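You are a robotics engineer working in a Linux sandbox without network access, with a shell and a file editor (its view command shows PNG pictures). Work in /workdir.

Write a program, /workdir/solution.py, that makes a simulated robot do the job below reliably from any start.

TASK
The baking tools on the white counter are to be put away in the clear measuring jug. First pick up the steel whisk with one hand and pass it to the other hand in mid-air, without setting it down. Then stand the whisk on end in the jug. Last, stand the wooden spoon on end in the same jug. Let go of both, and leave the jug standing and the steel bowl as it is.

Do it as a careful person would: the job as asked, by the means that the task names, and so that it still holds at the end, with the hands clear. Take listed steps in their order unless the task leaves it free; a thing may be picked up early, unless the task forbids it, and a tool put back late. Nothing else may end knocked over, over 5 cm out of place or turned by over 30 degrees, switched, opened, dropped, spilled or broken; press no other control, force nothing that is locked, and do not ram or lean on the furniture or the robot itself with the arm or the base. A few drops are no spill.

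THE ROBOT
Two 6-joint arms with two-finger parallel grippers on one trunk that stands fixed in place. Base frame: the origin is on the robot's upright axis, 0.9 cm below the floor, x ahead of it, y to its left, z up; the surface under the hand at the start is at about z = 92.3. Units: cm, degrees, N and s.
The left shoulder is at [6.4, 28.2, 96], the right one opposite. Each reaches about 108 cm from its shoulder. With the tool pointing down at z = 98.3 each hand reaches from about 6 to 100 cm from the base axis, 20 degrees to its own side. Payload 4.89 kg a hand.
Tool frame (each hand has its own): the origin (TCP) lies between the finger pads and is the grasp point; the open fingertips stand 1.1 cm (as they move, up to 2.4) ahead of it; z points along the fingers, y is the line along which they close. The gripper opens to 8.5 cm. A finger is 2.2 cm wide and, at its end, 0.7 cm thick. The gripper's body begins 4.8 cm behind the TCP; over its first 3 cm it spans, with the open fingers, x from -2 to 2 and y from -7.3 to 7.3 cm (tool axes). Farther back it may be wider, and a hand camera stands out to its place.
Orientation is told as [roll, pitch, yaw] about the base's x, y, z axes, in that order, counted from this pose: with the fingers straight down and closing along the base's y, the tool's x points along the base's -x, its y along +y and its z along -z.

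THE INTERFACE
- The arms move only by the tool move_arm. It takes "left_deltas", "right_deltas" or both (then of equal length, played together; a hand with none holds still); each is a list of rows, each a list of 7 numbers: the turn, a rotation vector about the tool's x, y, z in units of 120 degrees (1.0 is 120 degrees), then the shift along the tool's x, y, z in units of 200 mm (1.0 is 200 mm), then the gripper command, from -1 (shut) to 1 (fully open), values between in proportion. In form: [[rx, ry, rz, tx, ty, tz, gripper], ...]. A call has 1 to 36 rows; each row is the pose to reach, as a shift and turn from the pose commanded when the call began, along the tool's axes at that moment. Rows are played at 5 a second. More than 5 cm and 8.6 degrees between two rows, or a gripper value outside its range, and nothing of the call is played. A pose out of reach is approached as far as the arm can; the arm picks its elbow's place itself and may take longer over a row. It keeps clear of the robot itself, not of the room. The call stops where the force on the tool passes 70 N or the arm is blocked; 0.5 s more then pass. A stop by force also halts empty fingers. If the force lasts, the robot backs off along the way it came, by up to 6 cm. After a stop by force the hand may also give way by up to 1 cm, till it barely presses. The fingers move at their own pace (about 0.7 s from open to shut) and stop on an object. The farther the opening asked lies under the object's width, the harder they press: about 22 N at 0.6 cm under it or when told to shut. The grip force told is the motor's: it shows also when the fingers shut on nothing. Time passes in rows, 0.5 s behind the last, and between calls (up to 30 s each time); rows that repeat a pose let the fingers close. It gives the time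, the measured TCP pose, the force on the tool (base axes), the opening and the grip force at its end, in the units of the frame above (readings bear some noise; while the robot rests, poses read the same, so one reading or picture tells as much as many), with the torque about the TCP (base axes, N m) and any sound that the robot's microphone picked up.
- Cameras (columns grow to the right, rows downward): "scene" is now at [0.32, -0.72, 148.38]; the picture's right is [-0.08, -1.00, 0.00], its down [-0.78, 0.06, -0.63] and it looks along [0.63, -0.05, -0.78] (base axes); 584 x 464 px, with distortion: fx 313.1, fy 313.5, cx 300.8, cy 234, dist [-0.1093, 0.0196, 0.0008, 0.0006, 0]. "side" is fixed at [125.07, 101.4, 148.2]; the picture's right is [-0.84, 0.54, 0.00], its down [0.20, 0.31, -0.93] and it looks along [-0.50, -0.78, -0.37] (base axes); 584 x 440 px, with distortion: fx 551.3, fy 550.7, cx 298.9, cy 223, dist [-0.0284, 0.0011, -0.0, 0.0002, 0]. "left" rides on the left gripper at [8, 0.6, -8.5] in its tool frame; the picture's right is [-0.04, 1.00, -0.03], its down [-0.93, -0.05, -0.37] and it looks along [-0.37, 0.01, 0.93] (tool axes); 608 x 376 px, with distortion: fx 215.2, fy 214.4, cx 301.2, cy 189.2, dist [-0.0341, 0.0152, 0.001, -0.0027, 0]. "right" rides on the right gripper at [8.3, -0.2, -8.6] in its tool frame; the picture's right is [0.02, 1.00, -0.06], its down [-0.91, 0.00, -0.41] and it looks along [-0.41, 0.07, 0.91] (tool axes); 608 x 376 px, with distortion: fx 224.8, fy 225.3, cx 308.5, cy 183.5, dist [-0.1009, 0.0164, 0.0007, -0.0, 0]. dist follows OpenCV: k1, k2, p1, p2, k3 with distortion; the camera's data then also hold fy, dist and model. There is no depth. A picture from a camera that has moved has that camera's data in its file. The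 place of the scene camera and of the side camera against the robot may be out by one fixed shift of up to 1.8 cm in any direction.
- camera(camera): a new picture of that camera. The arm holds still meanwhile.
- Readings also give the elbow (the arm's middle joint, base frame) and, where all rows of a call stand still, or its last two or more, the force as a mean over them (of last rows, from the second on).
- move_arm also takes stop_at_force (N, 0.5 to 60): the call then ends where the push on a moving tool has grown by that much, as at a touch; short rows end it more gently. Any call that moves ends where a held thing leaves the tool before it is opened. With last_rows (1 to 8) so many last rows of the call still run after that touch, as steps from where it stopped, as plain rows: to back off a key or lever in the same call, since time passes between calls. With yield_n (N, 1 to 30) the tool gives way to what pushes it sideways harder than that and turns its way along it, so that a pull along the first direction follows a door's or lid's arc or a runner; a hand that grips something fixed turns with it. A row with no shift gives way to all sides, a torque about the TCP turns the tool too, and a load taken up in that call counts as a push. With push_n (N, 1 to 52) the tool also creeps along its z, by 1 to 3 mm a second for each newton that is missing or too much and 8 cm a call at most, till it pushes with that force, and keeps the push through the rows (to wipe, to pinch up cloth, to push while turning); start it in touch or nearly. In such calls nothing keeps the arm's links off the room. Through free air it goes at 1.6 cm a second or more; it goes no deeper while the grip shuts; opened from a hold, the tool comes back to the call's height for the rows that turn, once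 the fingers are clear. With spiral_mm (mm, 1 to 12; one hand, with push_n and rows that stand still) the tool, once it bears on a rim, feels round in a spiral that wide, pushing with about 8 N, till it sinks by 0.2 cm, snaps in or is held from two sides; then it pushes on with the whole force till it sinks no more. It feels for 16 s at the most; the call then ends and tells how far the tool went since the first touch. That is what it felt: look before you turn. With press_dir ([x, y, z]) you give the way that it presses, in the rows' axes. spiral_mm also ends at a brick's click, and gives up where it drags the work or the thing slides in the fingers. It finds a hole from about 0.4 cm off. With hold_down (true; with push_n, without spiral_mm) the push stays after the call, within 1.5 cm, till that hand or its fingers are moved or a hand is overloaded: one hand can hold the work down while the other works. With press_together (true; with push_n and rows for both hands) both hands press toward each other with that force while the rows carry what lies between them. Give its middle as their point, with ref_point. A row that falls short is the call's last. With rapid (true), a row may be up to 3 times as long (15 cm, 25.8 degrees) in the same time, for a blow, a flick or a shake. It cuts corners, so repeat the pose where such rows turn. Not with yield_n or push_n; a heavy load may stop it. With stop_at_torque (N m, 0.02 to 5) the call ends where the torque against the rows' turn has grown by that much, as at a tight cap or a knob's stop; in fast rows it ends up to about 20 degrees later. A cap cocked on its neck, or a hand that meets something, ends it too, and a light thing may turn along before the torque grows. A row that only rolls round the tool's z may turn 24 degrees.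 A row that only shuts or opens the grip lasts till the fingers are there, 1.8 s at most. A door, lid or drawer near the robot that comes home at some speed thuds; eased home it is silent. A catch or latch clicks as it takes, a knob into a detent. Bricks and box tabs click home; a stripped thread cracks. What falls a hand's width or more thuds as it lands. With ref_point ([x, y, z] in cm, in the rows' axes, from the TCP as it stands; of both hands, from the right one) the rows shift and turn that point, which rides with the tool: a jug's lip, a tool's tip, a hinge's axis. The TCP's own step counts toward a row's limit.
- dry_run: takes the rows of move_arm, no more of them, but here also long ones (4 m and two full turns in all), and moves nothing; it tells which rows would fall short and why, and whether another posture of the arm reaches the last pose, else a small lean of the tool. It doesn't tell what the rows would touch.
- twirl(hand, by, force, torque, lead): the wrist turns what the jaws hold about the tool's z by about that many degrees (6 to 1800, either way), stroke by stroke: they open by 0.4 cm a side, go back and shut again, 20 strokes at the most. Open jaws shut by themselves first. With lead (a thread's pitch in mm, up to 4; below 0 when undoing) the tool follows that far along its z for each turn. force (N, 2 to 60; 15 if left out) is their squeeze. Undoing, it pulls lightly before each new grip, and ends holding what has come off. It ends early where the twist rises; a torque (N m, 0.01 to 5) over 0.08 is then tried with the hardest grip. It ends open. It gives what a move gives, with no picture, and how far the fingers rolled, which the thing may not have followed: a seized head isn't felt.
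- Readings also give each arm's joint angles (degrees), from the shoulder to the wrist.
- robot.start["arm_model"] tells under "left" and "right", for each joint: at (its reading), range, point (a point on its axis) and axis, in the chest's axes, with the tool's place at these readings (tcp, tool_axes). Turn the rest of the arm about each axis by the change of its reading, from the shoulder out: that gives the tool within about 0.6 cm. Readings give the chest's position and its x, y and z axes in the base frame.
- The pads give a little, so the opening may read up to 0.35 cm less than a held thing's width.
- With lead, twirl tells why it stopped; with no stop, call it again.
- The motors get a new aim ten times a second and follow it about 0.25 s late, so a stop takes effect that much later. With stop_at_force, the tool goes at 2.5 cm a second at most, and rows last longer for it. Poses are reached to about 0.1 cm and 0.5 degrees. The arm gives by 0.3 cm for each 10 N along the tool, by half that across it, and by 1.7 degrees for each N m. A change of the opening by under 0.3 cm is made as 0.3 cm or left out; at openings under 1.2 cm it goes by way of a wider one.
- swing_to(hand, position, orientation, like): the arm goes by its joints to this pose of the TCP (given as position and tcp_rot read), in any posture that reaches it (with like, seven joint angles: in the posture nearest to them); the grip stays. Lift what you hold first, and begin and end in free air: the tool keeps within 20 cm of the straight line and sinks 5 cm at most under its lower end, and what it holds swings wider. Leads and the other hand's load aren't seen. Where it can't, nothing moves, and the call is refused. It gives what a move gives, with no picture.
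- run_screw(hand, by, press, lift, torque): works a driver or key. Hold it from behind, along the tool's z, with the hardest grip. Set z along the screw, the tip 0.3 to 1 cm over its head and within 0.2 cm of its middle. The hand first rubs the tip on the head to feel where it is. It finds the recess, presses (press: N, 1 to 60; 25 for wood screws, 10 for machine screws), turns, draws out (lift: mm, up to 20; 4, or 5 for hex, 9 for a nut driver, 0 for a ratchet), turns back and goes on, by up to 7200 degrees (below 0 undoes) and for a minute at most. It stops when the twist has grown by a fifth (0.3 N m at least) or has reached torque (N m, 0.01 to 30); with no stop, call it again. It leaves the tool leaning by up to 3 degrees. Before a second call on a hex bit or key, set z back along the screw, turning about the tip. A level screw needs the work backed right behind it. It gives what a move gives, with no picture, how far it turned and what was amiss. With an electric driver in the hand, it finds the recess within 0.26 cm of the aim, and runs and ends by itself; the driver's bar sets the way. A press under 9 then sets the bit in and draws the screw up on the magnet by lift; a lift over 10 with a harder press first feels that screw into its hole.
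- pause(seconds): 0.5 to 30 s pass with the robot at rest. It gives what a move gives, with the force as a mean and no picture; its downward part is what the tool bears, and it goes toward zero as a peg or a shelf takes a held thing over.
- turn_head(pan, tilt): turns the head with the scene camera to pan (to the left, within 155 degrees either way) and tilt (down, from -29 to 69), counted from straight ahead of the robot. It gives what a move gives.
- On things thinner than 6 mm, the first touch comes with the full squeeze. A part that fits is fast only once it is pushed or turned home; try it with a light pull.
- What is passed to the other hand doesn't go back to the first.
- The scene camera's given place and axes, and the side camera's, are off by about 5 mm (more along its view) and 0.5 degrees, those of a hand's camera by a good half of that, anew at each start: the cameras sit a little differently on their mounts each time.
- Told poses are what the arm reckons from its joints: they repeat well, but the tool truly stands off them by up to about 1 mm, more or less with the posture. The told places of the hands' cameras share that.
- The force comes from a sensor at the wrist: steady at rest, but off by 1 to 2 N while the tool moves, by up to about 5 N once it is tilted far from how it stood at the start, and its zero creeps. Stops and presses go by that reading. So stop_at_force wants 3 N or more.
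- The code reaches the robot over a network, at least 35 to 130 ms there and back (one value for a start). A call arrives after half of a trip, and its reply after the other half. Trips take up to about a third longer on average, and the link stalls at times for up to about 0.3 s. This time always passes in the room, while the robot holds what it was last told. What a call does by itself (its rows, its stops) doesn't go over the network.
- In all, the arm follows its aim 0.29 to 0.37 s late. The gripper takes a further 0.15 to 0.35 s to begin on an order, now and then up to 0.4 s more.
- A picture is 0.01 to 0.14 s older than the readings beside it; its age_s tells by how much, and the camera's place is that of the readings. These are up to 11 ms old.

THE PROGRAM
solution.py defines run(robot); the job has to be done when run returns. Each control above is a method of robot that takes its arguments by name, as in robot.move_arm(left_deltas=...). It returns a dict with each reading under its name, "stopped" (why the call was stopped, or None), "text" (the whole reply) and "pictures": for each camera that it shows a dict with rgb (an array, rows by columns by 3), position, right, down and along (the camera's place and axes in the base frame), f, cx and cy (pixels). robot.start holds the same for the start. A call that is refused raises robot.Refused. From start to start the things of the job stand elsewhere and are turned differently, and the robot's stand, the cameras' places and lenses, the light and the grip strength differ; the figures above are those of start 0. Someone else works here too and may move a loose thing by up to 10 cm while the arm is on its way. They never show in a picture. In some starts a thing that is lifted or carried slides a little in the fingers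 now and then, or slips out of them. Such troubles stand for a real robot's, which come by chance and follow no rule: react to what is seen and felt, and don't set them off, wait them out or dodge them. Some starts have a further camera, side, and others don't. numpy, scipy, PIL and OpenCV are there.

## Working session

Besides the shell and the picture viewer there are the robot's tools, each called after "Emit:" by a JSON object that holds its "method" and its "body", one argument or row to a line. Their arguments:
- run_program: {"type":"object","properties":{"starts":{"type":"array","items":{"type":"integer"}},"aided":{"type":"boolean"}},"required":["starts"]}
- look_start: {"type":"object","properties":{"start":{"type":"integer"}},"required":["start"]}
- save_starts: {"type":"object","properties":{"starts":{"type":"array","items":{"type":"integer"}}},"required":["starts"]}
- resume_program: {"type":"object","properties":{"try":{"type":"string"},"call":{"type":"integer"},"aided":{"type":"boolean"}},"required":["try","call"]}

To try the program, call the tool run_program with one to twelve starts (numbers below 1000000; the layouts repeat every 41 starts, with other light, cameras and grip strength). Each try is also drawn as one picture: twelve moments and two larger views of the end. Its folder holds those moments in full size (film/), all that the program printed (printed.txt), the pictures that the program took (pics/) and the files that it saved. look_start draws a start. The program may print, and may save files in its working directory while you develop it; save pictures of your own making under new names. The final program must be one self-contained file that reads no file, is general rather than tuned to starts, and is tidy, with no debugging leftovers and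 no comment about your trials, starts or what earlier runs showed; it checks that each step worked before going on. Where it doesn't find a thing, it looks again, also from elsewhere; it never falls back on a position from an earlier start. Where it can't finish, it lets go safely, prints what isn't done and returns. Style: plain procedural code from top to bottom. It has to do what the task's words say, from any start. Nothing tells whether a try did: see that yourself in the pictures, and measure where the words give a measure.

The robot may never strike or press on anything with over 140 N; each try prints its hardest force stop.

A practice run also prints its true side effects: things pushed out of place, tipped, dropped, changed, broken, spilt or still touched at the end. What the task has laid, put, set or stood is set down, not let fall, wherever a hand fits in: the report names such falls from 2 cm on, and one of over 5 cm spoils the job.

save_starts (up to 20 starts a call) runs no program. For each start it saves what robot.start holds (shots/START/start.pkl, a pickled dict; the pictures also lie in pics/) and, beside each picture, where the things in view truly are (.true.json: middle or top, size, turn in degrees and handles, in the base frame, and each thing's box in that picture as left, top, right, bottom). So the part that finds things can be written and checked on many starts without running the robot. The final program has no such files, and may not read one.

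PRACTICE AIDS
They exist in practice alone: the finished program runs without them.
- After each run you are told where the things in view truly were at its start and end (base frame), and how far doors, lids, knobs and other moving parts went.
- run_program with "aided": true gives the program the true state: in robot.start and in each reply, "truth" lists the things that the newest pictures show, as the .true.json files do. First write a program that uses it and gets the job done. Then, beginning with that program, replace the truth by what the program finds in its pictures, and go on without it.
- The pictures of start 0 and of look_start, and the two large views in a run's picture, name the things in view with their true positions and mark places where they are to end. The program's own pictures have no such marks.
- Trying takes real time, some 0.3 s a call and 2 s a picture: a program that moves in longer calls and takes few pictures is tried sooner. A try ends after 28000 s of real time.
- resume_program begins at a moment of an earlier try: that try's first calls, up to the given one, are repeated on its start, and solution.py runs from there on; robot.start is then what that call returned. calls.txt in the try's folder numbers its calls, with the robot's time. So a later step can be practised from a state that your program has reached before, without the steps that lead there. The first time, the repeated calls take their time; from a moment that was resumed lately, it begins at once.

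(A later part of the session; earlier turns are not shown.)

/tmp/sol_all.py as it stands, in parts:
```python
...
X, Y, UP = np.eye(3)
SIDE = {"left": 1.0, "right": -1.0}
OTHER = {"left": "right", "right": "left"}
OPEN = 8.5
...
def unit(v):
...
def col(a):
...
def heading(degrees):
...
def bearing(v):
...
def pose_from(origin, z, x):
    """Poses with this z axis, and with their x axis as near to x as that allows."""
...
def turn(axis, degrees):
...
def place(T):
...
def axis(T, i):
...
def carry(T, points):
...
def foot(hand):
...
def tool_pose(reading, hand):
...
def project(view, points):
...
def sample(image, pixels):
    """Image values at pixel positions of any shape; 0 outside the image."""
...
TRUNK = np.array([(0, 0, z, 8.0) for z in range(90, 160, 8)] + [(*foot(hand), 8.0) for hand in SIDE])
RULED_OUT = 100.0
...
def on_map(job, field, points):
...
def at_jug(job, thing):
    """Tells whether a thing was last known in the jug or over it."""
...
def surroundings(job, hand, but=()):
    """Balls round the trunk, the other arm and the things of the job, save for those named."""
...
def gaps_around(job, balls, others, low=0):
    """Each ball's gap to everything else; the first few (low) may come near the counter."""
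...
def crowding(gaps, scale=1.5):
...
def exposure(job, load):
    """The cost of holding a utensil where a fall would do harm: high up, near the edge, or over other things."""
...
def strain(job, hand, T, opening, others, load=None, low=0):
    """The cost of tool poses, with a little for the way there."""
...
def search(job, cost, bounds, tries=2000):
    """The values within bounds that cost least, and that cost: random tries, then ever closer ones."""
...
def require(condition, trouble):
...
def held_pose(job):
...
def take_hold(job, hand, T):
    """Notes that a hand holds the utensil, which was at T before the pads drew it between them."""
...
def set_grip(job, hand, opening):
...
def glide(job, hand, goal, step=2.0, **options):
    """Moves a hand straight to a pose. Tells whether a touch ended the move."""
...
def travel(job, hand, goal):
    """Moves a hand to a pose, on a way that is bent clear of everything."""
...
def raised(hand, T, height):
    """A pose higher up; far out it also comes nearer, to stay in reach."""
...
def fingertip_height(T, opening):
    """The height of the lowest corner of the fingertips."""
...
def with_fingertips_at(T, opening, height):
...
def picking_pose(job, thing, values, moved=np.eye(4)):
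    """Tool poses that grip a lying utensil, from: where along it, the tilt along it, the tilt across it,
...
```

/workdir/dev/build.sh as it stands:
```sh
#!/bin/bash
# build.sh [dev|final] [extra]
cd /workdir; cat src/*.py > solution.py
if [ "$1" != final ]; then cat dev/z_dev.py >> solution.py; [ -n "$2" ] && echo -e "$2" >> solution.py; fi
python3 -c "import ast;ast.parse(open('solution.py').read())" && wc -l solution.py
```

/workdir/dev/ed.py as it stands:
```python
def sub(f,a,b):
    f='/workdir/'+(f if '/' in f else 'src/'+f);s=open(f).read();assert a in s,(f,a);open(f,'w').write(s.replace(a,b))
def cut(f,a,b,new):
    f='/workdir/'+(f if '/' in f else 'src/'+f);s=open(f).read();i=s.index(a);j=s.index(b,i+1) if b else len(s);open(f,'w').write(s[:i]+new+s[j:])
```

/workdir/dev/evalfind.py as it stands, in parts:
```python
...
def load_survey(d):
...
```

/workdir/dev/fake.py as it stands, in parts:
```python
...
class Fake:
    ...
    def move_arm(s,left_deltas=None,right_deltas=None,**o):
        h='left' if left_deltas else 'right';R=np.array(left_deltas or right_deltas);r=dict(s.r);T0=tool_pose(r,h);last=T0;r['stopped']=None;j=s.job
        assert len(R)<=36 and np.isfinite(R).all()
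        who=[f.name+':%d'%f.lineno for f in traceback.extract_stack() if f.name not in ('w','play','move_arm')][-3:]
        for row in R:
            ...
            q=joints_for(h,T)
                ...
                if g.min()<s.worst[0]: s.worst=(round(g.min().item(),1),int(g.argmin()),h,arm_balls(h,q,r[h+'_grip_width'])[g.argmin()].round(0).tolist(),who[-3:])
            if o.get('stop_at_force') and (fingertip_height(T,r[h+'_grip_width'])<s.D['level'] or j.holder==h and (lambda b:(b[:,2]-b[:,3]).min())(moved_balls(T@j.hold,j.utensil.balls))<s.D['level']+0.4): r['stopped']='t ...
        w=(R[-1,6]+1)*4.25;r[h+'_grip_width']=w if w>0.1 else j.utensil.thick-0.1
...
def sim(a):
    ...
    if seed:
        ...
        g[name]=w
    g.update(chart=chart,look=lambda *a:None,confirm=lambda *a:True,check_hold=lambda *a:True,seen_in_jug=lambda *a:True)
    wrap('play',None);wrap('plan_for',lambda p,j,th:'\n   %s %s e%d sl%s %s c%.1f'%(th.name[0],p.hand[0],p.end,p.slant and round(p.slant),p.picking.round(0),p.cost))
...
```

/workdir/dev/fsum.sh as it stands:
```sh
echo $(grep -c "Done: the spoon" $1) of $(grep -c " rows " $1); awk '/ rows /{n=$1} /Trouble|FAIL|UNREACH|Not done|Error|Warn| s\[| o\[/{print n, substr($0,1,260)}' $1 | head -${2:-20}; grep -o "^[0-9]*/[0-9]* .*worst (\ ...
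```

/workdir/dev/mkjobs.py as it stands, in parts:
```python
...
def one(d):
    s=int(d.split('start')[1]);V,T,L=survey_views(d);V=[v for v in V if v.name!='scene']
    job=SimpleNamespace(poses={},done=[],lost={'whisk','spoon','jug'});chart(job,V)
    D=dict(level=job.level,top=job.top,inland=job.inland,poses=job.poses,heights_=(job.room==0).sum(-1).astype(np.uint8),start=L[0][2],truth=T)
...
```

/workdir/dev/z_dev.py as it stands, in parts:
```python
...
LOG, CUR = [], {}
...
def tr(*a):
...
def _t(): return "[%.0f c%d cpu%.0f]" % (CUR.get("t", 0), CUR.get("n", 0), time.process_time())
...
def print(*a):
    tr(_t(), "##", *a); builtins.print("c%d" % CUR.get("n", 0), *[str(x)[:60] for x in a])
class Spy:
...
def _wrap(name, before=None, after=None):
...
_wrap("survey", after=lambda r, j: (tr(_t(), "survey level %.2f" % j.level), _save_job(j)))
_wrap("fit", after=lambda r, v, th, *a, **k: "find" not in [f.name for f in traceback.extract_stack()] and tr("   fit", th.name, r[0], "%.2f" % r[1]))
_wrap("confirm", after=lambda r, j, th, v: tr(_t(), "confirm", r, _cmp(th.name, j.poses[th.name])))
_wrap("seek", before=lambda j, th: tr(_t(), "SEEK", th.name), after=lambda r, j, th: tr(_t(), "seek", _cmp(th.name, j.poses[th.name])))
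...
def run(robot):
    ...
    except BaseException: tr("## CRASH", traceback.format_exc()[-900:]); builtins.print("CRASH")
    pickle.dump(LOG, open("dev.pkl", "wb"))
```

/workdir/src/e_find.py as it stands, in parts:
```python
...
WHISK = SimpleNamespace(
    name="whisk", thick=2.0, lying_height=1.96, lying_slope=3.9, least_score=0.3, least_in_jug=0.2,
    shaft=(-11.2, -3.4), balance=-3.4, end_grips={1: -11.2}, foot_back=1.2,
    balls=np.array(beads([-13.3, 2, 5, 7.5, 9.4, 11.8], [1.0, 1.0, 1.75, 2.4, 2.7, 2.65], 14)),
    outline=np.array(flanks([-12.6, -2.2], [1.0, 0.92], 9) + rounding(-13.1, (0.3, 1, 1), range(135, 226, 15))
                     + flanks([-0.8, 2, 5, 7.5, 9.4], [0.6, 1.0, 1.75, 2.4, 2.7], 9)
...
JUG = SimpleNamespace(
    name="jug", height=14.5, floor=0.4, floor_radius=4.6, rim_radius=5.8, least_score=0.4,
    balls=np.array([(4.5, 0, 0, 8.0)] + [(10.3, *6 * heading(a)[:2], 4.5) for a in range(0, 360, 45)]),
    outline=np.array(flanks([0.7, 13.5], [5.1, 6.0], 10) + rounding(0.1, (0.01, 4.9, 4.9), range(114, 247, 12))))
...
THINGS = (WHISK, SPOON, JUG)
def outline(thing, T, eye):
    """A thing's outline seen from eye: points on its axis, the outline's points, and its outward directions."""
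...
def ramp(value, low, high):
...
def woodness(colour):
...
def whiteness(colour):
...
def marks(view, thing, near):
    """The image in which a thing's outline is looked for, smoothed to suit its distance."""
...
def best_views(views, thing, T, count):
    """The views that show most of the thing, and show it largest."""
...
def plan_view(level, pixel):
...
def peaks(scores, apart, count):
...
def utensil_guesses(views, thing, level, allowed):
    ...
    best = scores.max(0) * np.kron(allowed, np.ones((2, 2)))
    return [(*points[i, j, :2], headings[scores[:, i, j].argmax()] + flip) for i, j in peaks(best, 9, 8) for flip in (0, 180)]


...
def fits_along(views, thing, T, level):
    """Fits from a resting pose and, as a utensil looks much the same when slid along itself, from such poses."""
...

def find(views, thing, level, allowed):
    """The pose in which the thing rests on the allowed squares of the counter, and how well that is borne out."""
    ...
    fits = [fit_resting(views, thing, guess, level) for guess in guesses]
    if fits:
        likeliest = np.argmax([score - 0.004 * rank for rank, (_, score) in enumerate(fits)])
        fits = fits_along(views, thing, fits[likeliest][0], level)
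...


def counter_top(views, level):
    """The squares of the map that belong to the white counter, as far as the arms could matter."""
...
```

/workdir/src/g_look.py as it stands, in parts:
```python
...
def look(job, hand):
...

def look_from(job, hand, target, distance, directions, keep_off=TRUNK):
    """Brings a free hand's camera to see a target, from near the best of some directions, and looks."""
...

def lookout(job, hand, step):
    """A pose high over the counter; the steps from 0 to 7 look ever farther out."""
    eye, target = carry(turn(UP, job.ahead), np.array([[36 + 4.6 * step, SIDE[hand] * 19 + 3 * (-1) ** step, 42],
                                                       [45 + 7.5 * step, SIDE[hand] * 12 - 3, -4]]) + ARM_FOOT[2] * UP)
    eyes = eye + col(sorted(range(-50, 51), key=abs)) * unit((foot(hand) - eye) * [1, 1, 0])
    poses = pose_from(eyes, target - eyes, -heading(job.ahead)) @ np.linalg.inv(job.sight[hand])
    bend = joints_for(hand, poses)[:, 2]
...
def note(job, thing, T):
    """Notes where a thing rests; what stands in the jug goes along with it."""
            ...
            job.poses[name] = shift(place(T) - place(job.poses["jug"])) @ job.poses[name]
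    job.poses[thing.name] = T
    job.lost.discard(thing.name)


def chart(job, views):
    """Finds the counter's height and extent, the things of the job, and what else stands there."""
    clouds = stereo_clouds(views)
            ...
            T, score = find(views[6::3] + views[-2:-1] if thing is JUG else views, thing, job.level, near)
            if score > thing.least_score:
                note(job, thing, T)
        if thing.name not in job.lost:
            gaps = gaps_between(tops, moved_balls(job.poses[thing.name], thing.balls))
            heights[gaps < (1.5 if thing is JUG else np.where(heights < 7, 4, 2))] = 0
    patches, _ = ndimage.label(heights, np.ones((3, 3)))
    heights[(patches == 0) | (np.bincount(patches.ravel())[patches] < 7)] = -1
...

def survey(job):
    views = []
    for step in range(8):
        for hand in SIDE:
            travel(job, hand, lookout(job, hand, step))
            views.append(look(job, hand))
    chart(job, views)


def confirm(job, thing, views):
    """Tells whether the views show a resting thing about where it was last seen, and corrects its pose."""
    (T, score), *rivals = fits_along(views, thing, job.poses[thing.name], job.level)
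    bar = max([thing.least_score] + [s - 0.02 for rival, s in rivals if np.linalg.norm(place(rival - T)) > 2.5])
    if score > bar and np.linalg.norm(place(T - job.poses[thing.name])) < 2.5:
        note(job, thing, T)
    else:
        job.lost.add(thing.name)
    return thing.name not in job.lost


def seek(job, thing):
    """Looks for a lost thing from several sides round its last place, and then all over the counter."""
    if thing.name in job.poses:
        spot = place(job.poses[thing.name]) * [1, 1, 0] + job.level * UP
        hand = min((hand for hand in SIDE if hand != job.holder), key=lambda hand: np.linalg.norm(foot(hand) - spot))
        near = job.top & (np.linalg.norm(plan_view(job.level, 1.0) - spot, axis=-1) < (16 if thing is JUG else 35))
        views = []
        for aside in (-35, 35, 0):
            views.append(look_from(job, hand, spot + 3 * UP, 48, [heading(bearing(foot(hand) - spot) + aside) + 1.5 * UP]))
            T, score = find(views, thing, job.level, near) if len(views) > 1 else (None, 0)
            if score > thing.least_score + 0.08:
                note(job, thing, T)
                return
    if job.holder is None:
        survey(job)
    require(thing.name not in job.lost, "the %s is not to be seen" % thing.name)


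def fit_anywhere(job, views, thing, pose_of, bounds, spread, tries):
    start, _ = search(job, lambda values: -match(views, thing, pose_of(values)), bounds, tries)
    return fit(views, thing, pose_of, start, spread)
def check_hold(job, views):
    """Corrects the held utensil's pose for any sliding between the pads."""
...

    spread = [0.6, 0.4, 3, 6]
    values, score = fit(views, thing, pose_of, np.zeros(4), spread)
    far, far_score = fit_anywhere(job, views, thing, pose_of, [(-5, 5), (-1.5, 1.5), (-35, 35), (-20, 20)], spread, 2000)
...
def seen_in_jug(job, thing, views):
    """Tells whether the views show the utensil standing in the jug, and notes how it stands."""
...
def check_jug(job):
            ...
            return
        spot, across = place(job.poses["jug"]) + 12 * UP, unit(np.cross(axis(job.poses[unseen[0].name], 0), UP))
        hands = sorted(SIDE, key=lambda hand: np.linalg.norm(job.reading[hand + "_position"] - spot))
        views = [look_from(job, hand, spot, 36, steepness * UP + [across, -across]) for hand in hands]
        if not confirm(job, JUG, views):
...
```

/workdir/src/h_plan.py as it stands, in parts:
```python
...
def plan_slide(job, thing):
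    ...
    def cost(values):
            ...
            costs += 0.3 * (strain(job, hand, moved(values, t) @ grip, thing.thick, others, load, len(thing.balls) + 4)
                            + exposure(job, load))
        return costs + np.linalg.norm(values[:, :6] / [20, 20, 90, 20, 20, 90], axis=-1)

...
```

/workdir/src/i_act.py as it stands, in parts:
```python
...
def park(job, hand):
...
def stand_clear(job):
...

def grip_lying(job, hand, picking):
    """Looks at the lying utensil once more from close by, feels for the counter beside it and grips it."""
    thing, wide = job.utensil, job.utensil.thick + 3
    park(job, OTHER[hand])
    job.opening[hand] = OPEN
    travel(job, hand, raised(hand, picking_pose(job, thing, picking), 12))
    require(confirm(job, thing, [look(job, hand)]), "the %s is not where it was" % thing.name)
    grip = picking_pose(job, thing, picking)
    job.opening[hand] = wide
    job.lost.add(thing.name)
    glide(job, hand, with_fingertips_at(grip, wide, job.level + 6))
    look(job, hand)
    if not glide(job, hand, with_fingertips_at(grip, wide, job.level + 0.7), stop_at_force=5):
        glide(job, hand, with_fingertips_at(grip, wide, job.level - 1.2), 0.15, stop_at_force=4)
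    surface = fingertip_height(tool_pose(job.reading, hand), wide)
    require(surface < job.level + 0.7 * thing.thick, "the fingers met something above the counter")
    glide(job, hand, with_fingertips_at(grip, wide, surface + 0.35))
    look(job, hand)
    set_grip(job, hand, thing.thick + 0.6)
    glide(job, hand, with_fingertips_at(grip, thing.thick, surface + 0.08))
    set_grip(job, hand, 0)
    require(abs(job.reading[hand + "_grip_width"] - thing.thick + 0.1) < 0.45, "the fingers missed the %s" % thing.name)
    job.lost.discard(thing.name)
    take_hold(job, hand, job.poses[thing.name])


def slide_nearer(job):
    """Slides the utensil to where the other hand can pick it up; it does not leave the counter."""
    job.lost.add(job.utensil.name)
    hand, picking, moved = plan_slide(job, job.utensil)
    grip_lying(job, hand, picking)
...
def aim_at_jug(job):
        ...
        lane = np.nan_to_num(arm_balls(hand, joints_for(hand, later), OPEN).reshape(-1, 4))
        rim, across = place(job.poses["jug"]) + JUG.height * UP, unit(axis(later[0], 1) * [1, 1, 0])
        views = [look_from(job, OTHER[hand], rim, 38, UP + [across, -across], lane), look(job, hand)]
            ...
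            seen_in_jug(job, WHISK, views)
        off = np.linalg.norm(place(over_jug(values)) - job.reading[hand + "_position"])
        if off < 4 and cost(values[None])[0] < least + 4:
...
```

View /tmp/a.png

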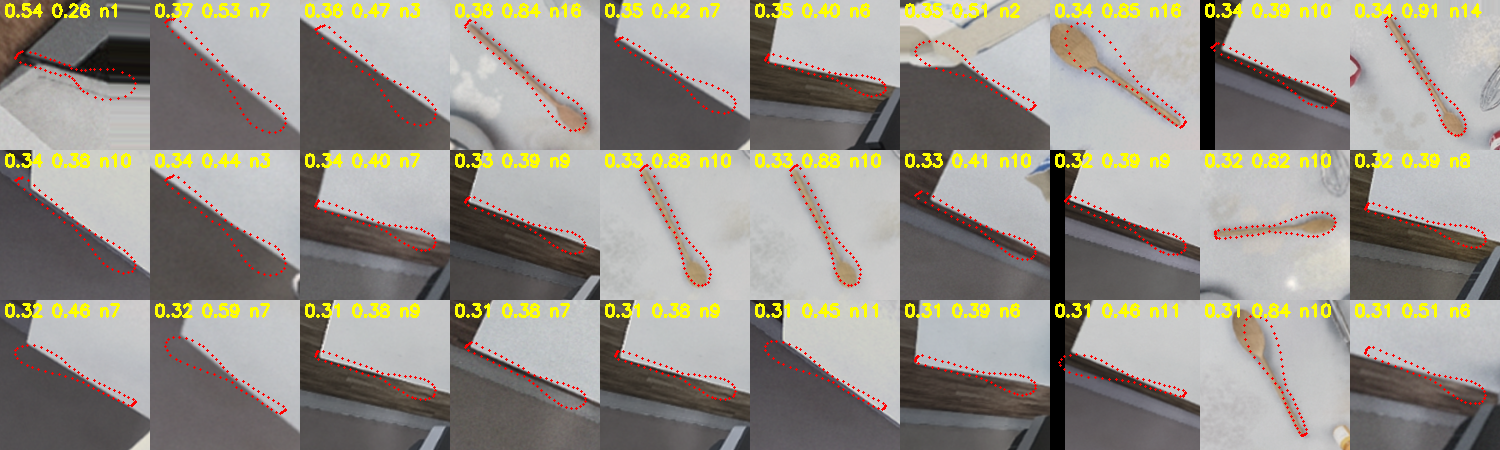

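```bash
cd /workdir && PYTHONPATH=dev python3 - <<'E'
from ed import *
sub('e_find.py','peaks(best, 9, 8)','peaks(best, 9, 5)')
sub('e_find.py','''def find(views, thing, level, allowed):''','''def doubt(views, thing, T):
    """The counter's edge and the spoon have lines like the whisk's, but dark ground beside or wood between them."""
    if thing is not WHISK:
        return 0.0
    doubts = []
    for view in best_views(views, thing, T, 5):
        centre, edge, outward = outline(thing, T, view.eye)
        between, beside = (sample(view.colour, project(view, points)) for points in (centre, edge + 1.6 * outward))
        doubts.append(np.mean(1 - whiteness(beside) + woodness(between)))
    return 0.35 * np.median(doubts or [1])


def find(views, thing, level, allowed):''')
cut('e_find.py','''    if fits:
        likeliest''','def counter_top','''    if not fits:
        return None, 0.0
    likeliest = np.argmax([score - doubt(views, thing, T) - 0.005 * rank for rank, (T, score) in enumerate(fits)])
    T, score = max(fits_along(views, thing, fits[likeliest][0], level), key=lambda found: found[1])
    for view in views:
        view.marks.clear()
    return T, score - doubt(views, thing, T)


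''')
cut('g_look.py','def look_from(','def lookout','''def look_from(job, hand, targets, distance, directions, keep_off=TRUNK):
    """Brings a free hand's camera to see some points, from near the best of some directions, and looks."""
    others = np.concatenate([surroundings(job, hand), keep_off])
    screens = surroundings(job, hand, but=[thing.name for thing in THINGS])
    middle = np.mean(targets, 0)

    def poses(values):
        away = heading(values[:, 0]) * col(np.cos(np.radians(values[:, 1]))) + col(np.sin(np.radians(values[:, 1]))) * UP
        eye = pose_from(middle + values[:, 2:3] * away, -away, foot(hand) - middle - 60 * UP) @ turn(UP, values[:, 3])
        return eye, eye @ np.linalg.inv(job.sight[hand])

    def hidden(eye, target):
        ray = target + col(np.linspace(0.25, 0.85, 8)) * (place(eye) - target)[:, None]
        return ramp(gaps_around(job, np.pad(ray, ((0, 0), (0, 0), (0, 1))), screens, 8), 4, -1).max(-1)

    def cost(values):
        eye, T = poses(values)
        askew = 1 + (axis(eye, 2) @ unit(directions).T).min(-1)
        return (strain(job, hand, T, OPEN, others) + 1.5 * sum(hidden(eye, target) for target in targets) + 4 * askew
                + ((values[:, 2] - distance) / 18) ** 2 + (values[:, 3] / 150) ** 2)

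    values, least = search(job, cost, [(-200, 200), (10, 89), (distance - 5, distance + 45), (-90, 90)], 1200)
    if least < RULED_OUT:
        job.opening[hand] = OPEN
        travel(job, hand, poses(values[None])[1][0])
    return look(job, hand)


''')
sub('g_look.py','''def lookout(job, hand, step):
    """A pose high over the counter; the steps from 0 to 7 look ever farther out."""
    eye, target = carry(turn(UP, job.ahead), np.array([[36 + 4.6 * step, SIDE[hand] * 19 + 3 * (-1) ** step, 42],
                                                       [45''','''def lookout(job, hand, ahead, step):
    """A pose high over the counter; the steps from 0 to 7 look ever farther out."""
    eye, target = carry(turn(UP, ahead), np.array([[36 + 4.6 * step, SIDE[hand] * 19 + 3 * (-1) ** step, 42],
                                                   [45''')
sub('g_look.py','-heading(job.ahead))','-heading(ahead))')
sub('g_look.py','''    job.poses[thing.name] = T
    job.lost.discard(thing.name)
''','''    job.poses[thing.name] = T
''')
sub('g_look.py','''            if score > thing.least_score:
                note(job, thing, T)
''','''            if score > thing.least_score:
                note(job, thing, T)
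                job.lost.discard(thing.name)
            elif T is not None and thing.name in job.lost and not at_jug(job, thing):
                note(job, thing, T)
''')
sub('g_look.py','''    """Finds the counter's height and extent, the things of the job, and what else stands there."""''',
'''    """Finds the counter's height and extent, the things of the job, and what else stands there. A thing that is
    not clearly seen stays lost, and its likeliest place is noted for a closer look."""''')
cut('g_look.py','def survey(','def fit_anywhere','''def survey(job):
    """Looks all over the counter; if it has done so before, from other places."""
    ahead, views = job.ahead + (0 if job.top is None else job.random.uniform(-12, 12)), []
    for step in range(8):
        for hand in SIDE:
            travel(job, hand, lookout(job, hand, ahead, step))
            views.append(look(job, hand))
    chart(job, views)


def looks_down_on(views, thing, T):
    """Tells whether a view shows the thing steeply enough to tell how far away it is."""
    return any(unit(view.eye - place(T))[2] > 0.62 for view in best_views(views, thing, T, len(views)))


def confirm(job, thing, views):
    """Tells whether the views show a resting thing about where it was last seen, and corrects its pose."""
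    (T, score), *rivals = fits_along(views, thing, job.poses[thing.name], job.level)
    bar = max([thing.least_score] + [s - 0.02 for rival, s in rivals if np.linalg.norm(place(rival - T)) > 2.5])
    if score < bar or np.linalg.norm(place(T - job.poses[thing.name])) > 2.5:
        job.lost.add(thing.name)
        return False
    if thing is not JUG or looks_down_on(views, thing, T):
        note(job, thing, T)
    return True


def seek(job, thing):
    """Looks for a lost thing from several sides round its last place, and then all over the counter."""
    if thing.name in job.poses:
        spot = place(job.poses[thing.name]) * [1, 1, 0] + job.level * UP
        hand = min((hand for hand in SIDE if hand != job.holder), key=lambda hand: np.linalg.norm(foot(hand) - spot))
        near = job.top & (np.linalg.norm(plan_view(job.level, 1.0) - spot, axis=-1) < (16 if thing is JUG else 35))
        views = []
        for aside, margin in ((-35, None), (35, 0.08), (0, 0)):
            direction = heading(bearing(foot(hand) - spot) + aside) + 1.5 * UP
            views.append(look_from(job, hand, [spot + 3 * UP], 43, [direction]))
            if margin is not None:
                T, score = find(views, thing, job.level, near)
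                if score > thing.least_score + margin:
                    note(job, thing, T)
                    job.lost.discard(thing.name)
                    return
    if job.holder is None:
        stand_clear(job)
        survey(job)
    require(thing.name not in job.lost, "the %s is not to be seen" % thing.name)


''')
sub('g_look.py','''    if job.holder is None:
        stand_clear(job)
        survey(job)''','''    if job.holder is None:
        survey(job)''')
sub('g_look.py','''    spread = [0.6, 0.4, 3, 6]
''','''    if not best_views(views, thing, held_pose(job), 1):
        return
    spread = [0.6, 0.4, 3, 6]
''')
sub('g_look.py','''        spot, across = place(job.poses["jug"]) + 12 * UP, unit(''','''        spot, across = place(job.poses["jug"]), unit(''')
sub('g_look.py','''look_from(job, hand, spot, 36,''','''look_from(job, hand, spot + col([5, 19]) * UP, 36,''')
cut('i_act.py','def grip_lying','def slide_nearer','''def grip_lying(job, hand, picking):
    """Comes down on the lying utensil with an eye on it, feels for the counter beside it and grips it."""
    thing, wide = job.utensil, job.utensil.thick + 3
    moved = "the %s is not where it was" % thing.name
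    park(job, OTHER[hand])
    job.opening[hand] = OPEN
    travel(job, hand, raised(hand, picking_pose(job, thing, picking), 12))
    job.lost.add(thing.name)
    require(confirm(job, thing, [look(job, hand)]), moved)
    job.opening[hand] = wide
    glide(job, hand, with_fingertips_at(picking_pose(job, thing, picking), wide, job.level + 6))
    require(confirm(job, thing, [look(job, hand)]), moved)
    grip = picking_pose(job, thing, picking)
    if not glide(job, hand, with_fingertips_at(grip, wide, job.level + 0.7), stop_at_force=5):
        glide(job, hand, with_fingertips_at(grip, wide, job.level - 2), 0.15, stop_at_force=4)
    surface = fingertip_height(tool_pose(job.reading, hand), wide)
    require(-1.8 < surface - job.level < 0.7 * thing.thick, "the fingers did not come down on the counter")
    glide(job, hand, with_fingertips_at(grip, wide, surface + 0.35))
    set_grip(job, hand, thing.thick + 0.6)
    glide(job, hand, with_fingertips_at(grip, thing.thick, surface + 0.08))
    set_grip(job, hand, 0)
    require(abs(job.reading[hand + "_grip_width"] - thing.thick + 0.1) < 0.45, "the fingers missed the %s" % thing.name)
    job.level, T = surface, job.poses[thing.name]
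    views = best_views([look(job, hand)], thing, T, 1)
    require(not views or confirm(job, thing, views), moved)
    job.lost.discard(thing.name)
    take_hold(job, hand, T)


''')
cut('i_act.py','''        rim, across = place''','''        off = np.linalg''','''        targets = [place(job.poses["jug"]) + 5 * UP, place(held_pose(job)) - 3 * UP]
        across = unit(axis(later[0], 1) * [1, 1, 0])
        views = [look_from(job, OTHER[hand], targets, 38, UP + [across, -across], lane), look(job, hand)]
        check_hold(job, views)
        require(confirm(job, JUG, views), "the jug is not where it was")
        if "whisk" in job.done and looks_down_on(views, JUG, job.poses["jug"]):
            seen_in_jug(job, WHISK, views)
''')
sub('dev/mkjobs.py',"job=SimpleNamespace(poses={},done=[]","job=SimpleNamespace(poses={},done=set()")
sub('dev/fake.py',"g.update(chart=chart,","g.update(best_views=lambda *a:[],chart=chart,")
E
cat > /tmp/t.py <<'E'
import sys;sys.path.insert(0,'/workdir/dev')
from evalfind import *
for s in (23,31,37,40):
    V,T=load_survey('/workdir/runs/011_start%d'%s);job=SimpleNamespace(poses={},done=set(),lost={'whisk','spoon','jug'});chart(job,V)
    pickle.dump(dict(level=job.level,top=job.top,inland=job.inland,poses=job.poses,heights_=(job.room==0).sum(-1).astype(np.uint8),start=pickle.load(open('/workdir/shots/%d/start.pkl'%s,'rb')),truth=T),open('/workdir/data/jobs/%d.pkl'%s,'wb'))
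    print(s,job.lost,{k:place(v).round().tolist() for k,v in job.poses.items()})
E
OMP_NUM_THREADS=1 python3 /tmp/t.py; cat > /tmp/hook.py <<'E'
def seek(job,th):
    if job.top is None: g['survey'](job)
    job.lost.discard(th.name)
g['seek']=seek
E
HOOK=/tmp/hook.py OMP_NUM_THREADS=1 python3 dev/fake.py 0 23 | cut -c1-330 | head -20; TH=whisk OMP_NUM_THREADS=1 timeout 450 python3 dev/evalfind.py | tr -s ' '
```

```text
23 set() {'whisk': [78.0, 40.0, 92.0], 'spoon': [59.0, 60.0, 91.0], 'jug': [71.0, 76.0, 90.0]}
31 set() {'whisk': [68.0, -7.0, 93.0], 'spoon': [82.0, -25.0, 92.0], 'jug': [98.0, 14.0, 91.0]}
37 set() {'whisk': [63.0, 7.0, 94.0], 'spoon': [65.0, -17.0, 93.0], 'jug': [94.0, 14.0, 92.0]}
40 set() {'whisk': [56.0, -12.0, 93.0], 'spoon': [61.0, -29.0, 92.0], 'jug': [86.0, 7.0, 91.0]}
23/0 rows 1329 calls 201 cpu 39 worst (3.6, 4, 'left', [77.0, 52.0, 96.0, 2.0], ['slide_nearer:1232', 'grip_lying:1213', 'glide:750']) 
 w l e1 sl42 [-3. -4. -1. 1.] c1000000.9 s[-11.2 3.6 -0.6 0.9] c0.7 s[4.9 -13.6 -44.7 0.3 6.5 22.7 -4.2 -25.9 5.7 0.8] c5.4 
 w l e1 sl42 [-3. -4. -1. 1.] c1000000.9 s[-11.2 2.8 -0.8 0.9] c0.8 s[3.9 -11.7 -44.7 -2.8 8 16.8 -3.4 -28.4 2.4 0.7] c5.5 
 w l e1 sl42 [-3. -4. -1. 0.] c1000000.9 s[-10.6 2.9 -0.8 1] c0.8 s[1.8 -13.4 -36.7 3.9 7.6 -14.3 -3.4 -27.4 3.1 0.9] c5.8 
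 w l e1 sl42 [-3. -4. -1. 0.] c1000000.9 s[-10.6 3.2 -0.7 0.4] c0.8 s[2.2 -13.4 -47.4 -0.7 7.7 22.6 -4.1 -26 -3.6 0.7] c5.8 
 w l e1 sl42 [-3. -4. -1. 1.] c1000000.9 s[-10.1 2.8 -0.7 0.9] c0.8 s[3.4 -14.1 -54 4.5 5.8 -22.1 -3.4 -28.2 -5.5 0.2] c6 
 w l e1 sl42 [-3. -4. -1. 1.] c1000000.9 s[-9.9 2.8 -0.7 0.3] c0.8 s[3.5 -15 -48.7 -0.3 7 13.1 -5.1 -26 2.4 0.2] c5.9 
 w l e1 sl42 [-3. -4. -0. 1.] c1000000.9 s[-9.4 2.6 -0.7 0.3] c0.8 s[1.9 -15.6 -52.2 1.3 7.1 25 -4.4 -23.4 1.7 0.6] c5.8 
 w l e1 sl42 [-3. -4. -0. 1.] c1000000.9 s[-9.1 2.8 -0.6 0.8] c0.8 s[1.8 -14.8 -46 1.5 6 21.1 -4.9 -26.4 5.9 0.1] c6 
 w l e1 sl42 [-3. -4. 0. 1.] c1000001 s[-8.9 2.6 -0.6 0.4] c0.8 s[4.2 -15.9 -62.3 -2.4 7.9 0.9 -4.2 -25.6 5.5 0.6] c5.9 
 w l e1 sl42 [-3. -4. 0. 1.] c1000001 s[-8.9 2.7 -0.7 0.7] c0.8 s[3.5 -16.3 -65.2 -2.2 7.9 11.6 -4.1 -26.9 -0 0.7] c5.8 
 w l e1 sl42 [-3. -4. 1. 0.] c1000001 s[-8.2 2.8 -0.6 1] c0.8 s[1.6 -18.3 -63.9 2.4 7.7 4.7 -4.7 -23.3 -1.9 0] c6 
 w l e1 sl42 [-3. -4. 1. 1.] c1000001 s[-8.1 2.6 -0.5 0.3] c0.8 s[0.9 -17.2 -44.3 2.7 8 -13.8 -3.4 -22.4 4.9 0.3] c5.9 
 w l e1 sl42 [-3. -4. 1. 0.] c1000001 s[-8.1 2.7 -0.4 0.7] c0.8 s[1.9 -17.5 -62.9 -1.5 7.6 23.9 -3.5 -21.1 -3 0.5] c5.8 
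 w l e1 sl42 [-3. -4. 1. 0.] c1000001 s[-7.7 2.3 -0.5 0.7] c0.8 s[1.6 -16.8 -48.9 -1.7 7.8 21.1 -6.6 -30.9 4.4 0.9] c6.2 Not done: the whisk does not stand in the jug.
Not done: the spoon does not stand in the jug.

06/41 w.43(.20) | 06/42 w.54(.17) | 06/43 w.44(.18) | 06/44 w.47(.14)
06/45 w.48(.21) | 06/46 w.54(.19) | 06/47 w.59(.20) | 06/48 w.52(.21)
06/49 w.46(.19) | 06/50 w.53(.18) | 06/51 w.49(.23) | 06/52 w.57(.13)
07/53 w.41(.17) | 07/54 w.41(.14) | 07/55 w.55(.22) | 07/56 w.51(.23)
05/57 w.37(.24) | 07/58 w.39(.25) | 07/59 w.49(.18) | 07/60 w.40(.20)
07/61 w.50(.17) | 05/62 w.48(.23) | 07/63 w.47(.28) | 07/65 w.52(.26)
08/66 w.51(.19) | 08/67 w.50(.21) | 08/68 w.42(.25) | 08/69 w.43(.15)
08/70 w.52(.26) | 08/71 w.45(.16) | 08/73 w.41(.17) | 08/74 w.46(.32)
08/75 w.55(.21) | 08/77 w.64(.20) | 08/79 w.48(.17) | 08/80 w.54(.14)
07/83 w.53(.19) | 09/13 w.43(.22) | 09/18 w.48(.19) | 09/5 w.52(.19)
10/0 w.44(.31) | 10/1 w.57(.21) | 10/10 w.52(.16) | 10/11 w.58(.19)
10/18 w.44(.16) | 10/2 w.44(.19) | 10/3 w.50(.14) | 10/4 w.56(.20)
10/6 w.61(.22) | 10/8 w.47(.15) | 10/9 w.49(.19) | 11/1 w.57(.22)
11/16 w.42(.19) | 11/2 w.44(.22) | 11/21 w.53(.13) | 11/23 w.46(.40)
11/30 w.44(.23) | 11/31 w.46(.19) | 11/33 w.42(.27) | 11/37 w.51(.19)
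11/40 w.46(.17) | 11/7 w.52(.07)
```

```bash
cd /workdir && PYTHONPATH=dev python3 - <<'E'
from ed import *
sub('e_find.py','np.median(doubts or [1])','np.median(doubts + [1])')
sub('h_plan.py','''                            + exposure(job, load))
        return costs + np''','''                            + exposure(job, load) + crowding(on_map(job, job.inland, load[..., :3]) + 1, 3.0))
        return costs + np''')
sub('dev/fake.py',"if o.get('stop_at_force') and (","if 0<o.get('stop_at_force',0)<8 and (")
E
HOOK=/tmp/hook.py OMP_NUM_THREADS=1 python3 dev/fake.py 0 23 | cut -c1-330 | head -8;for s in 1 2 3 4; do HOOK=/tmp/hook.py OMP_NUM_THREADS=1 python3 dev/fake.py $s 23 21 > /tmp/f.txt; bash dev/fsum.sh /tmp/f.txt 3; done
```

```text
23/0 rows 742 calls 86 cpu 7 worst (0.5, 0, 'left', [69.0, 82.0, 107.0, 1.0], ['stand_in_jug:1314', 'let_go:1321', 'set_grip:729']) 
 w l e1 sl42 [-3. -4. -1. 1.] c1000000.9 s[-11.2 3.6 -0.6 0.9] c0.7 s[9.3 -11.2 -73 -0.5 6.6 2.3 -5.5 -36.5 -0.9 1] c6.3 
 w r e1 sl36 [ -3. -31. -3. 1.] c2.6 m[63 22 16 -140 16 -27 0] c2.2 t[-98.6 1.2 -0.1 29.2 3.6 0.2] c0.8 
 s l e-1 slNone [ 2. -20. 0. 1.] c6.1 t[124.8 -1 3.5 54.7 3.9 0.5] c5.1 Done: the whisk stands in the jug.
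Done: the spoon stands in the jug.

2 of 2
23/1  w l e1 sl42 [-3. -5. -2. 1.] c1000000.9 s[-11.2 5.3 -1.8 0.6] c0.8 s[8.5 -8.5 -73.6 3.5 7.2 -8.3 -7.4 -35.5 -6.1 0.6] c6.8 
2 of 2
23/2  w l e1 sl42 [-3. -3. 0. 1.] c1000000.9 s[-11.2 3.8 0.5 0.5] c0.8 s[2.3 -4.4 -68.6 -3.3 3 6.1 -4.9 -38.3 -6.8 0.4] c7.3 
2 of 2
23/3  w l e1 sl42 [-3. -6. 4. 1.] c1000001.2 s[-3.4 -2.6 3.9 0.7] c1.2 s[-9.9 -11.7 -85.1 -0.5 7.8 -4.2 -7 -33.7 -12.8 0.1] c7.1 
23/3 rows 751 calls 88 cpu 6 worst (0.1, 0, 'left', [75.0, 86.0, 106.0, 1.0], ['stand_in_jug:1314', 'let_go:1321', 'set_grip:729']) 
2 of 2
23/4  w l e1 sl42 [-3. -8. -7. 0.] c1000001.7 s[-11.2 11.7 -3.9 0.7] c1.1 s[13.5 -7.7 -66.9 -0.1 6.7 1 -7.4 -39.2 -5.7 1] c7.2 
```

```bash
cd /workdir && PYTHONPATH=dev python3 - <<'E'
from ed import *
sub('dev/z_dev.py','''    tr(_t(), "##", *a); builtins.print("c%d" % CUR.get("n", 0), *[str(x)[:60] for x in a])''','''    tr(_t(), "##", *a); CUR["p"] = CUR.get("p", 0) + 1
    if not str(a[0]).startswith("Done") and CUR["p"] < 7 or str(a[0]).startswith("Not"): builtins.print("c%d" % CUR.get("n", 0), *[str(x)[:60] for x in a if x != "Trouble:"])''')
sub('dev/z_dev.py','''"find" not in [f.name for f in traceback.extract_stack()] and''','''not {"find", "confirm"} & {f.name for f in traceback.extract_stack()} and''')
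sub('dev/z_dev.py','''_wrap("confirm",''','''_wrap("fits_along", after=lambda r, *a: CUR.update(sc=" ".join("%.2f" % s for _, s in r)))
_wrap("confirm",''')
sub('dev/z_dev.py','''tr(_t(), "confirm", r, ''','''tr(_t(), "confirm", r, CUR["sc"], ''')
sub('dev/z_dev.py','''pickle.dump(LOG, ''','''pickle.dump(LOG[:110], ''')
E
bash dev/build.sh dev; rm -rf runs/01[01]*/pics
```

```text
1485 solution.py
```

Emit:
{"method": "run_program", "body": {
  "starts": [23,16,21,35,64,103,84,12,14,15],
  "aided": true
}}

```text
start 23: the program ran to its end; ended at 344 s after 174 calls; force stops 0; side effects: none; picture: runs/012_start23/film.png
truly, at the start (base frame, cm): whisk middle [78.6, 39.6, 93.1], turned -56.0 degrees; jug top [71.8, 76.4, 90.8], turned -19.0 degrees; wooden spoon middle [59.8, 60.0, 91.2], turned -175.0 degrees; gingerbread ornament middle [57.2, 35.4, 98.5], turned -41.0 degrees; measuring jug middle [73.2, 75.9, 97.7], turned -19.0 degrees; top peninsula drawer middle [49.3, 65.1, 76.1], slid to 0.0 (shut 0.0, open 38.0)
truly, at the end (base frame, cm): whisk middle [70.3, 72.8, 103.0], turned 58.0 degrees; jug top [71.8, 76.4, 90.8], turned -19.0 degrees; wooden spoon middle [72.7, 80.7, 103.9], turned 45.0 degrees; gingerbread ornament middle [57.2, 35.4, 98.5], turned -41.0 degrees
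truly, parts that move: top peninsula drawer slides from 0 (shut) to 380 (open) mm: 0 at the start, 0 to 0 on the way, 0 at the end
c39 the whisk is not where it was
c118 the spoon slipped out of the fingers
c136 the spoon slipped out of the fingers

start 16: the program ran to its end; ended at 289 s after 130 calls; force stops 0; side effects: none; picture: runs/012_start16/film.png
truly, at the start (base frame, cm): whisk middle [91.5, -23.7, 93.1], turned 40.0 degrees; jug top [79.9, 26.2, 90.9], turned 90.0 degrees; wooden spoon middle [96.4, 4.2, 91.2], turned -127.0 degrees; pasta box middle [70.8, 9.3, 100.0], turned 86.0 degrees; can of soup middle [72.7, -7.4, 96.0], turned -131.0 degrees; measuring jug middle [79.9, 27.6, 97.7], turned 90.0 degrees
truly, at the end (base frame, cm): whisk middle [83.0, 27.4, 103.5], turned -133.0 degrees; jug top [80.1, 25.8, 90.9], turned 92.0 degrees; wooden spoon middle [75.8, 24.8, 104.1], turned 41.0 degrees
truly, parts that move: top peninsula drawer slides from 0 (shut) to 380 (open) mm: 0 at the start, 0 to 0 on the way, 0 at the end
c39 the whisk is not where it was

start 21: the program ran to its end; ended at 214 s after 105 calls; force stops 0; side effects: none; picture: runs/012_start21/film.png
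truly, at the start (base frame, cm): whisk middle [47.6, 35.0, 94.6], turned -19.0 degrees; jug top [51.7, 87.0, 92.4], turned -131.0 degrees; wooden spoon middle [43.5, 57.3, 92.8], turned 154.0 degrees; mild mustard bottle middle [73.1, 53.0, 101.2], turned -91.0 degrees; measuring jug middle [50.8, 85.8, 99.2], turned -131.0 degrees
truly, at the end (base frame, cm): whisk middle [47.7, 86.0, 104.3], turned 9.0 degrees; jug top [51.7, 86.6, 92.4], turned -131.0 degrees; wooden spoon middle [55.1, 83.1, 106.1], turned 172.0 degrees; mild mustard bottle middle [73.1, 53.0, 101.2], turned -91.0 degrees
truly, parts that move: top peninsula drawer slides from 0 (shut) to 380 (open) mm: 0 at the start, 0 to 0 on the way, 0 at the end

start 35: the program ran to its end; ended at 233 s after 115 calls; force stops 0; side effects: none; picture: runs/012_start35/film.png
truly, at the start (base frame, cm): whisk middle [58.1, -12.1, 93.4], turned -139.0 degrees; jug top [85.7, 22.4, 91.2], turned -39.0 degrees; wooden spoon middle [76.7, -22.0, 91.5], turned -128.0 degrees
truly, at the end (base frame, cm): whisk middle [87.5, 24.9, 103.7], turned -109.0 degrees; jug top [86.1, 22.1, 91.2], turned -36.0 degrees; wooden spoon middle [82.5, 19.1, 104.4], turned -105.0 degrees
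truly, parts that move: top peninsula drawer slides from 0 (shut) to 380 (open) mm: 0 at the start, 0 to 0 on the way, 0 at the end; dishwasher program dial turns from 0 (shut) to 240 (open) degrees: 0 at the start, 0 to 0 on the way, 0 at the end

start 64: the program ran to its end; ended at 270 s after 127 calls; force stops 0; side effects: none; picture: runs/012_start64/film.png
truly, at the start (base frame, cm): whisk middle [78.6, 39.6, 93.1], turned -56.0 degrees; jug top [71.8, 76.4, 90.8], turned -19.0 degrees; wooden spoon middle [59.8, 60.0, 91.2], turned -175.0 degrees; gingerbread ornament middle [37.3, 77.0, 98.5], turned -83.0 degrees; lid middle [57.8, 33.6, 100.8], turned 7.0 degrees; choc spread jar middle [57.8, 33.6, 95.9], turned 7.0 degrees; measuring jug middle [73.2, 75.9, 97.7], turned -19.0 degrees
truly, at the end (base frame, cm): whisk middle [69.8, 73.0, 102.8], turned 64.0 degrees; jug top [71.9, 76.5, 90.8], turned -20.0 degrees; wooden spoon middle [76.4, 76.4, 104.0], turned 33.0 degrees; lid middle [57.8, 33.6, 100.8], turned 7.0 degrees; gingerbread ornament middle [37.3, 77.0, 98.5], turned -83.0 degrees; choc spread jar middle [57.8, 33.6, 95.9], turned 7.0 degrees

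start 103: the program ran to its end; ended at 211 s after 107 calls; force stops 0; side effects: none; picture: runs/012_start103/film.png
truly, at the start (base frame, cm): whisk middle [47.6, 35.0, 94.6], turned -19.0 degrees; jug top [51.7, 87.0, 92.4], turned -131.0 degrees; wooden spoon middle [43.5, 57.3, 92.8], turned 154.0 degrees; mild mustard bottle middle [73.1, 53.0, 101.2], turned -91.0 degrees; measuring jug middle [50.8, 85.8, 99.2], turned -131.0 degrees; top peninsula drawer middle [48.5, 64.4, 77.7], slid to 0.0 (shut 0.0, open 38.0)
truly, at the end (base frame, cm): whisk middle [48.3, 87.0, 104.7], turned -7.0 degrees; jug top [51.7, 87.0, 92.4], turned -131.0 degrees; wooden spoon middle [56.3, 87.1, 105.7], turned 146.0 degrees; mild mustard bottle middle [73.1, 53.0, 101.2], turned -91.0 degrees
truly, parts that move: top peninsula drawer slides from 0 (shut) to 380 (open) mm: 0 at the start, 0 to 0 on the way, 0 at the end

start 84: the program ran to its end; ended at 236 s after 116 calls; force stops 0; side effects: none; picture: runs/012_start84/film.png
truly, at the start (base frame, cm): whisk middle [81.4, -1.1, 94.2], turned 31.0 degrees; jug top [96.3, 18.6, 91.9], turned 49.0 degrees; wooden spoon middle [103.0, -6.5, 92.3], turned 91.0 degrees; candy-striped tree ornament middle [70.7, 12.9, 100.3], turned 169.0 degrees
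truly, at the end (base frame, cm): whisk middle [93.4, 17.9, 104.6], turned 11.0 degrees; jug top [96.3, 18.5, 91.9], turned 47.0 degrees; wooden spoon middle [92.7, 14.1, 105.1], turned -168.0 degrees
truly, parts that move: top peninsula drawer slides from 0 (shut) to 380 (open) mm: 0 at the start, 0 to 0 on the way, 0 at the end

start 12: the program ran to its end; ended at 280 s after 136 calls; force stops 0; side effects: none; picture: runs/012_start12/film.png
truly, at the start (base frame, cm): whisk middle [74.2, 6.2, 94.4], turned -16.0 degrees; jug top [90.0, 29.2, 92.1], turned 7.0 degrees; wooden spoon middle [85.6, -10.4, 92.5], turned 36.0 degrees; dish soap middle [82.0, -29.7, 103.0], turned 61.0 degrees
truly, at the end (base frame, cm): whisk middle [88.0, 31.4, 105.0], turned -78.0 degrees; jug top [89.8, 28.8, 92.1], turned 9.0 degrees; wooden spoon middle [92.6, 25.4, 105.3], turned 107.0 degrees
truly, parts that move: top peninsula drawer slides from 0 (shut) to 380 (open) mm: 40.9 at the start, 40.9 to 40.9 on the way, 40.9 at the end; middle peninsula drawer slides from 0 (shut) to 380 (open) mm: 47.4 at the start, 47.4 to 47.4 on the way, 47.4 at the end
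c98 the spoon slipped out of the fingers

start 14: the program ran to its end; ended at 248 s after 126 calls; force stops 0; side effects: none; picture: runs/012_start14/film.png
truly, at the start (base frame, cm): whisk middle [54.2, -27.5, 93.3], turned 135.0 degrees; jug top [94.0, 9.7, 91.1], turned -16.0 degrees; wooden spoon middle [61.6, -23.1, 91.5], turned 133.0 degrees
truly, at the end (base frame, cm): whisk middle [92.4, 12.4, 103.7], turned -50.0 degrees; jug top [94.0, 9.7, 91.1], turned -16.0 degrees; wooden spoon middle [90.9, 6.4, 104.1], turned -102.0 degrees
truly, parts that move: top peninsula drawer slides from 0 (shut) to 380 (open) mm: 0 at the start, 0 to 0 on the way, 0 at the end
c78 the spoon is not where it was

start 15: the program ran to its end; ended at 304 s after 169 calls; force stops 0; side effects: none; picture: runs/012_start15/film.png
truly, at the start (base frame, cm): whisk middle [64.5, 4.0, 93.7], turned -145.0 degrees; jug top [96.2, 8.3, 91.4], turned -68.0 degrees; wooden spoon middle [81.8, -15.3, 91.8], turned -143.0 degrees; gingerbread ornament middle [59.2, -32.7, 98.5], turned 139.0 degrees; snowflake ornament middle [83.0, -45.2, 99.6], turned -179.0 degrees; measuring jug middle [96.8, 6.9, 98.3], turned -68.0 degrees
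truly, at the end (base frame, cm): whisk middle [94.5, 11.8, 103.5], turned -52.0 degrees; jug top [96.2, 8.3, 91.4], turned -68.0 degrees; wooden spoon middle [92.4, 10.7, 104.5], turned 115.0 degrees; gingerbread ornament middle [59.2, -32.7, 98.5], turned 139.0 degrees
truly, parts that move: top peninsula drawer slides from 0 (shut) to 380 (open) mm: 0 at the start, 0 to 0 on the way, 0 at the end
c163 the whisk is not to be seen
```

```bash
cd /workdir && grep -E "in_jug|fit whisk|find|look_from \[" runs/012_start15/trace.txt | tail -n 36 | grep -v find | cut -c1-135 | head -24; for f in runs/012*/trace.txt; do echo -n "${f:14:3} "; grep -B1 "in_jug.*whisk" $f | grep fit | awk '{printf "%s ",$NF}'; echo; done; OMP_NUM_THREADS=1 python3 dev/jugpics.py 012_start15
```

```text
 search look_from [119.1 35.3 37.5 28.2] 0.70
 fit whisk [-72.2 2.8 -2.8 -23.6 5.5] 0.22
[164 c91 cpu18] in_jug True whisk at [96.7 4.1 103.5] dir [-0.4 0.5 -0.8] errH [-9.8 -4.4 12.9] errC [-4.3 -2.7 5.4]
 search look_from [134.2 39.8 38.8 -6.] 0.23
 fit whisk [122.7 2.2 -0.5 -19.9 5.2] 0.22
[186 c98 cpu19] in_jug True whisk at [93.7 11.4 104.1] dir [0.3 -0.4 -0.8] errH [-0.5 0.5 0.] errC [-0.6 -0.1 0.1]
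 search look_from [146.2 41.3 39.5 -6.] 0.19
 fit whisk [-46.8 1.4 -0.3 84.2 4.9] 0.18
[195 c103 cpu20] in_jug False whisk at [93.7 11.4 104.1] dir [0.3 -0.4 -0.8] errH [-0.5 0.5 0.] errC [-0.6 -0.1 0.]
[204 c105 cpu20] r stand_in_jug/glide 11 [90.4 8.8 112.2] F [1.9 1.1 0.9] w 8.52 1.08 
[207 c106 cpu20] r stand_in_jug/glide 24 [90.5 8.8 110.4] F [2.4 1.3 1.6] w 8.52 1.08 row 12 : 
[209 c108 cpu20] r stand_in_jug/glide 6 [89.6 8.9 110.2] F [2. 0.8 0.5] w 8.52 1.08 
 search look_from [-147.3 44.4 36.3 33.8] 0.52
 search look_from [-185.1 52.5 37.6 -53.8] 0.75
 fit whisk [190.7 2.5 2.2 65.8 4.6] 0.18
[224 c115 cpu21] in_jug False whisk at [93.8 11.4 104.1] dir [0.3 -0.4 -0.8] errH [-0.5 2. 0.1] errC [-0.5 0.9 0.]
[224 c115 cpu21] in_jug True spoon at [92.5 10.8 104.7] dir [-0.2 0.4 0.9] errH [0.2 0.1 0.3] errC [0.2 0.1 0.]
 search look_from [-141.1 39.9 36.6 19.7] 0.09
 search look_from [184. 49.9 38.2 -59.2] 0.69
 fit whisk [133.2 3.1 -0.8 5.5 4.3] 0.19
[228 c119 cpu22] in_jug False whisk at [93.8 11.4 104.1] dir [0.3 -0.4 -0.8] errH [-0.5 2. 0.1] errC [-0.5 0.9 0.]
 search look_from [-139.5 45. 38. 37.] 0.63
 search look_from [-176.7 53.7 36. -65.1] 0.59
 fit whisk [128.6 2.7 -0.6 63.1 4.] 0.20
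103 0.46 0.43 
12/ 0.44 0.35 0.38 
14/ 0.33 0.26 0.31 
15/ 0.43 0.22 0.22 0.18 0.18 0.19 0.20 0.24 
16/ 0.44 0.38 0.42 0.40 
21/ 0.31 0.37 
23/ 0.36 0.31 
35/ 0.52 0.53 0.47 
64/ 0.33 0.34 
84/ 0.31 0.28 0.27 
```

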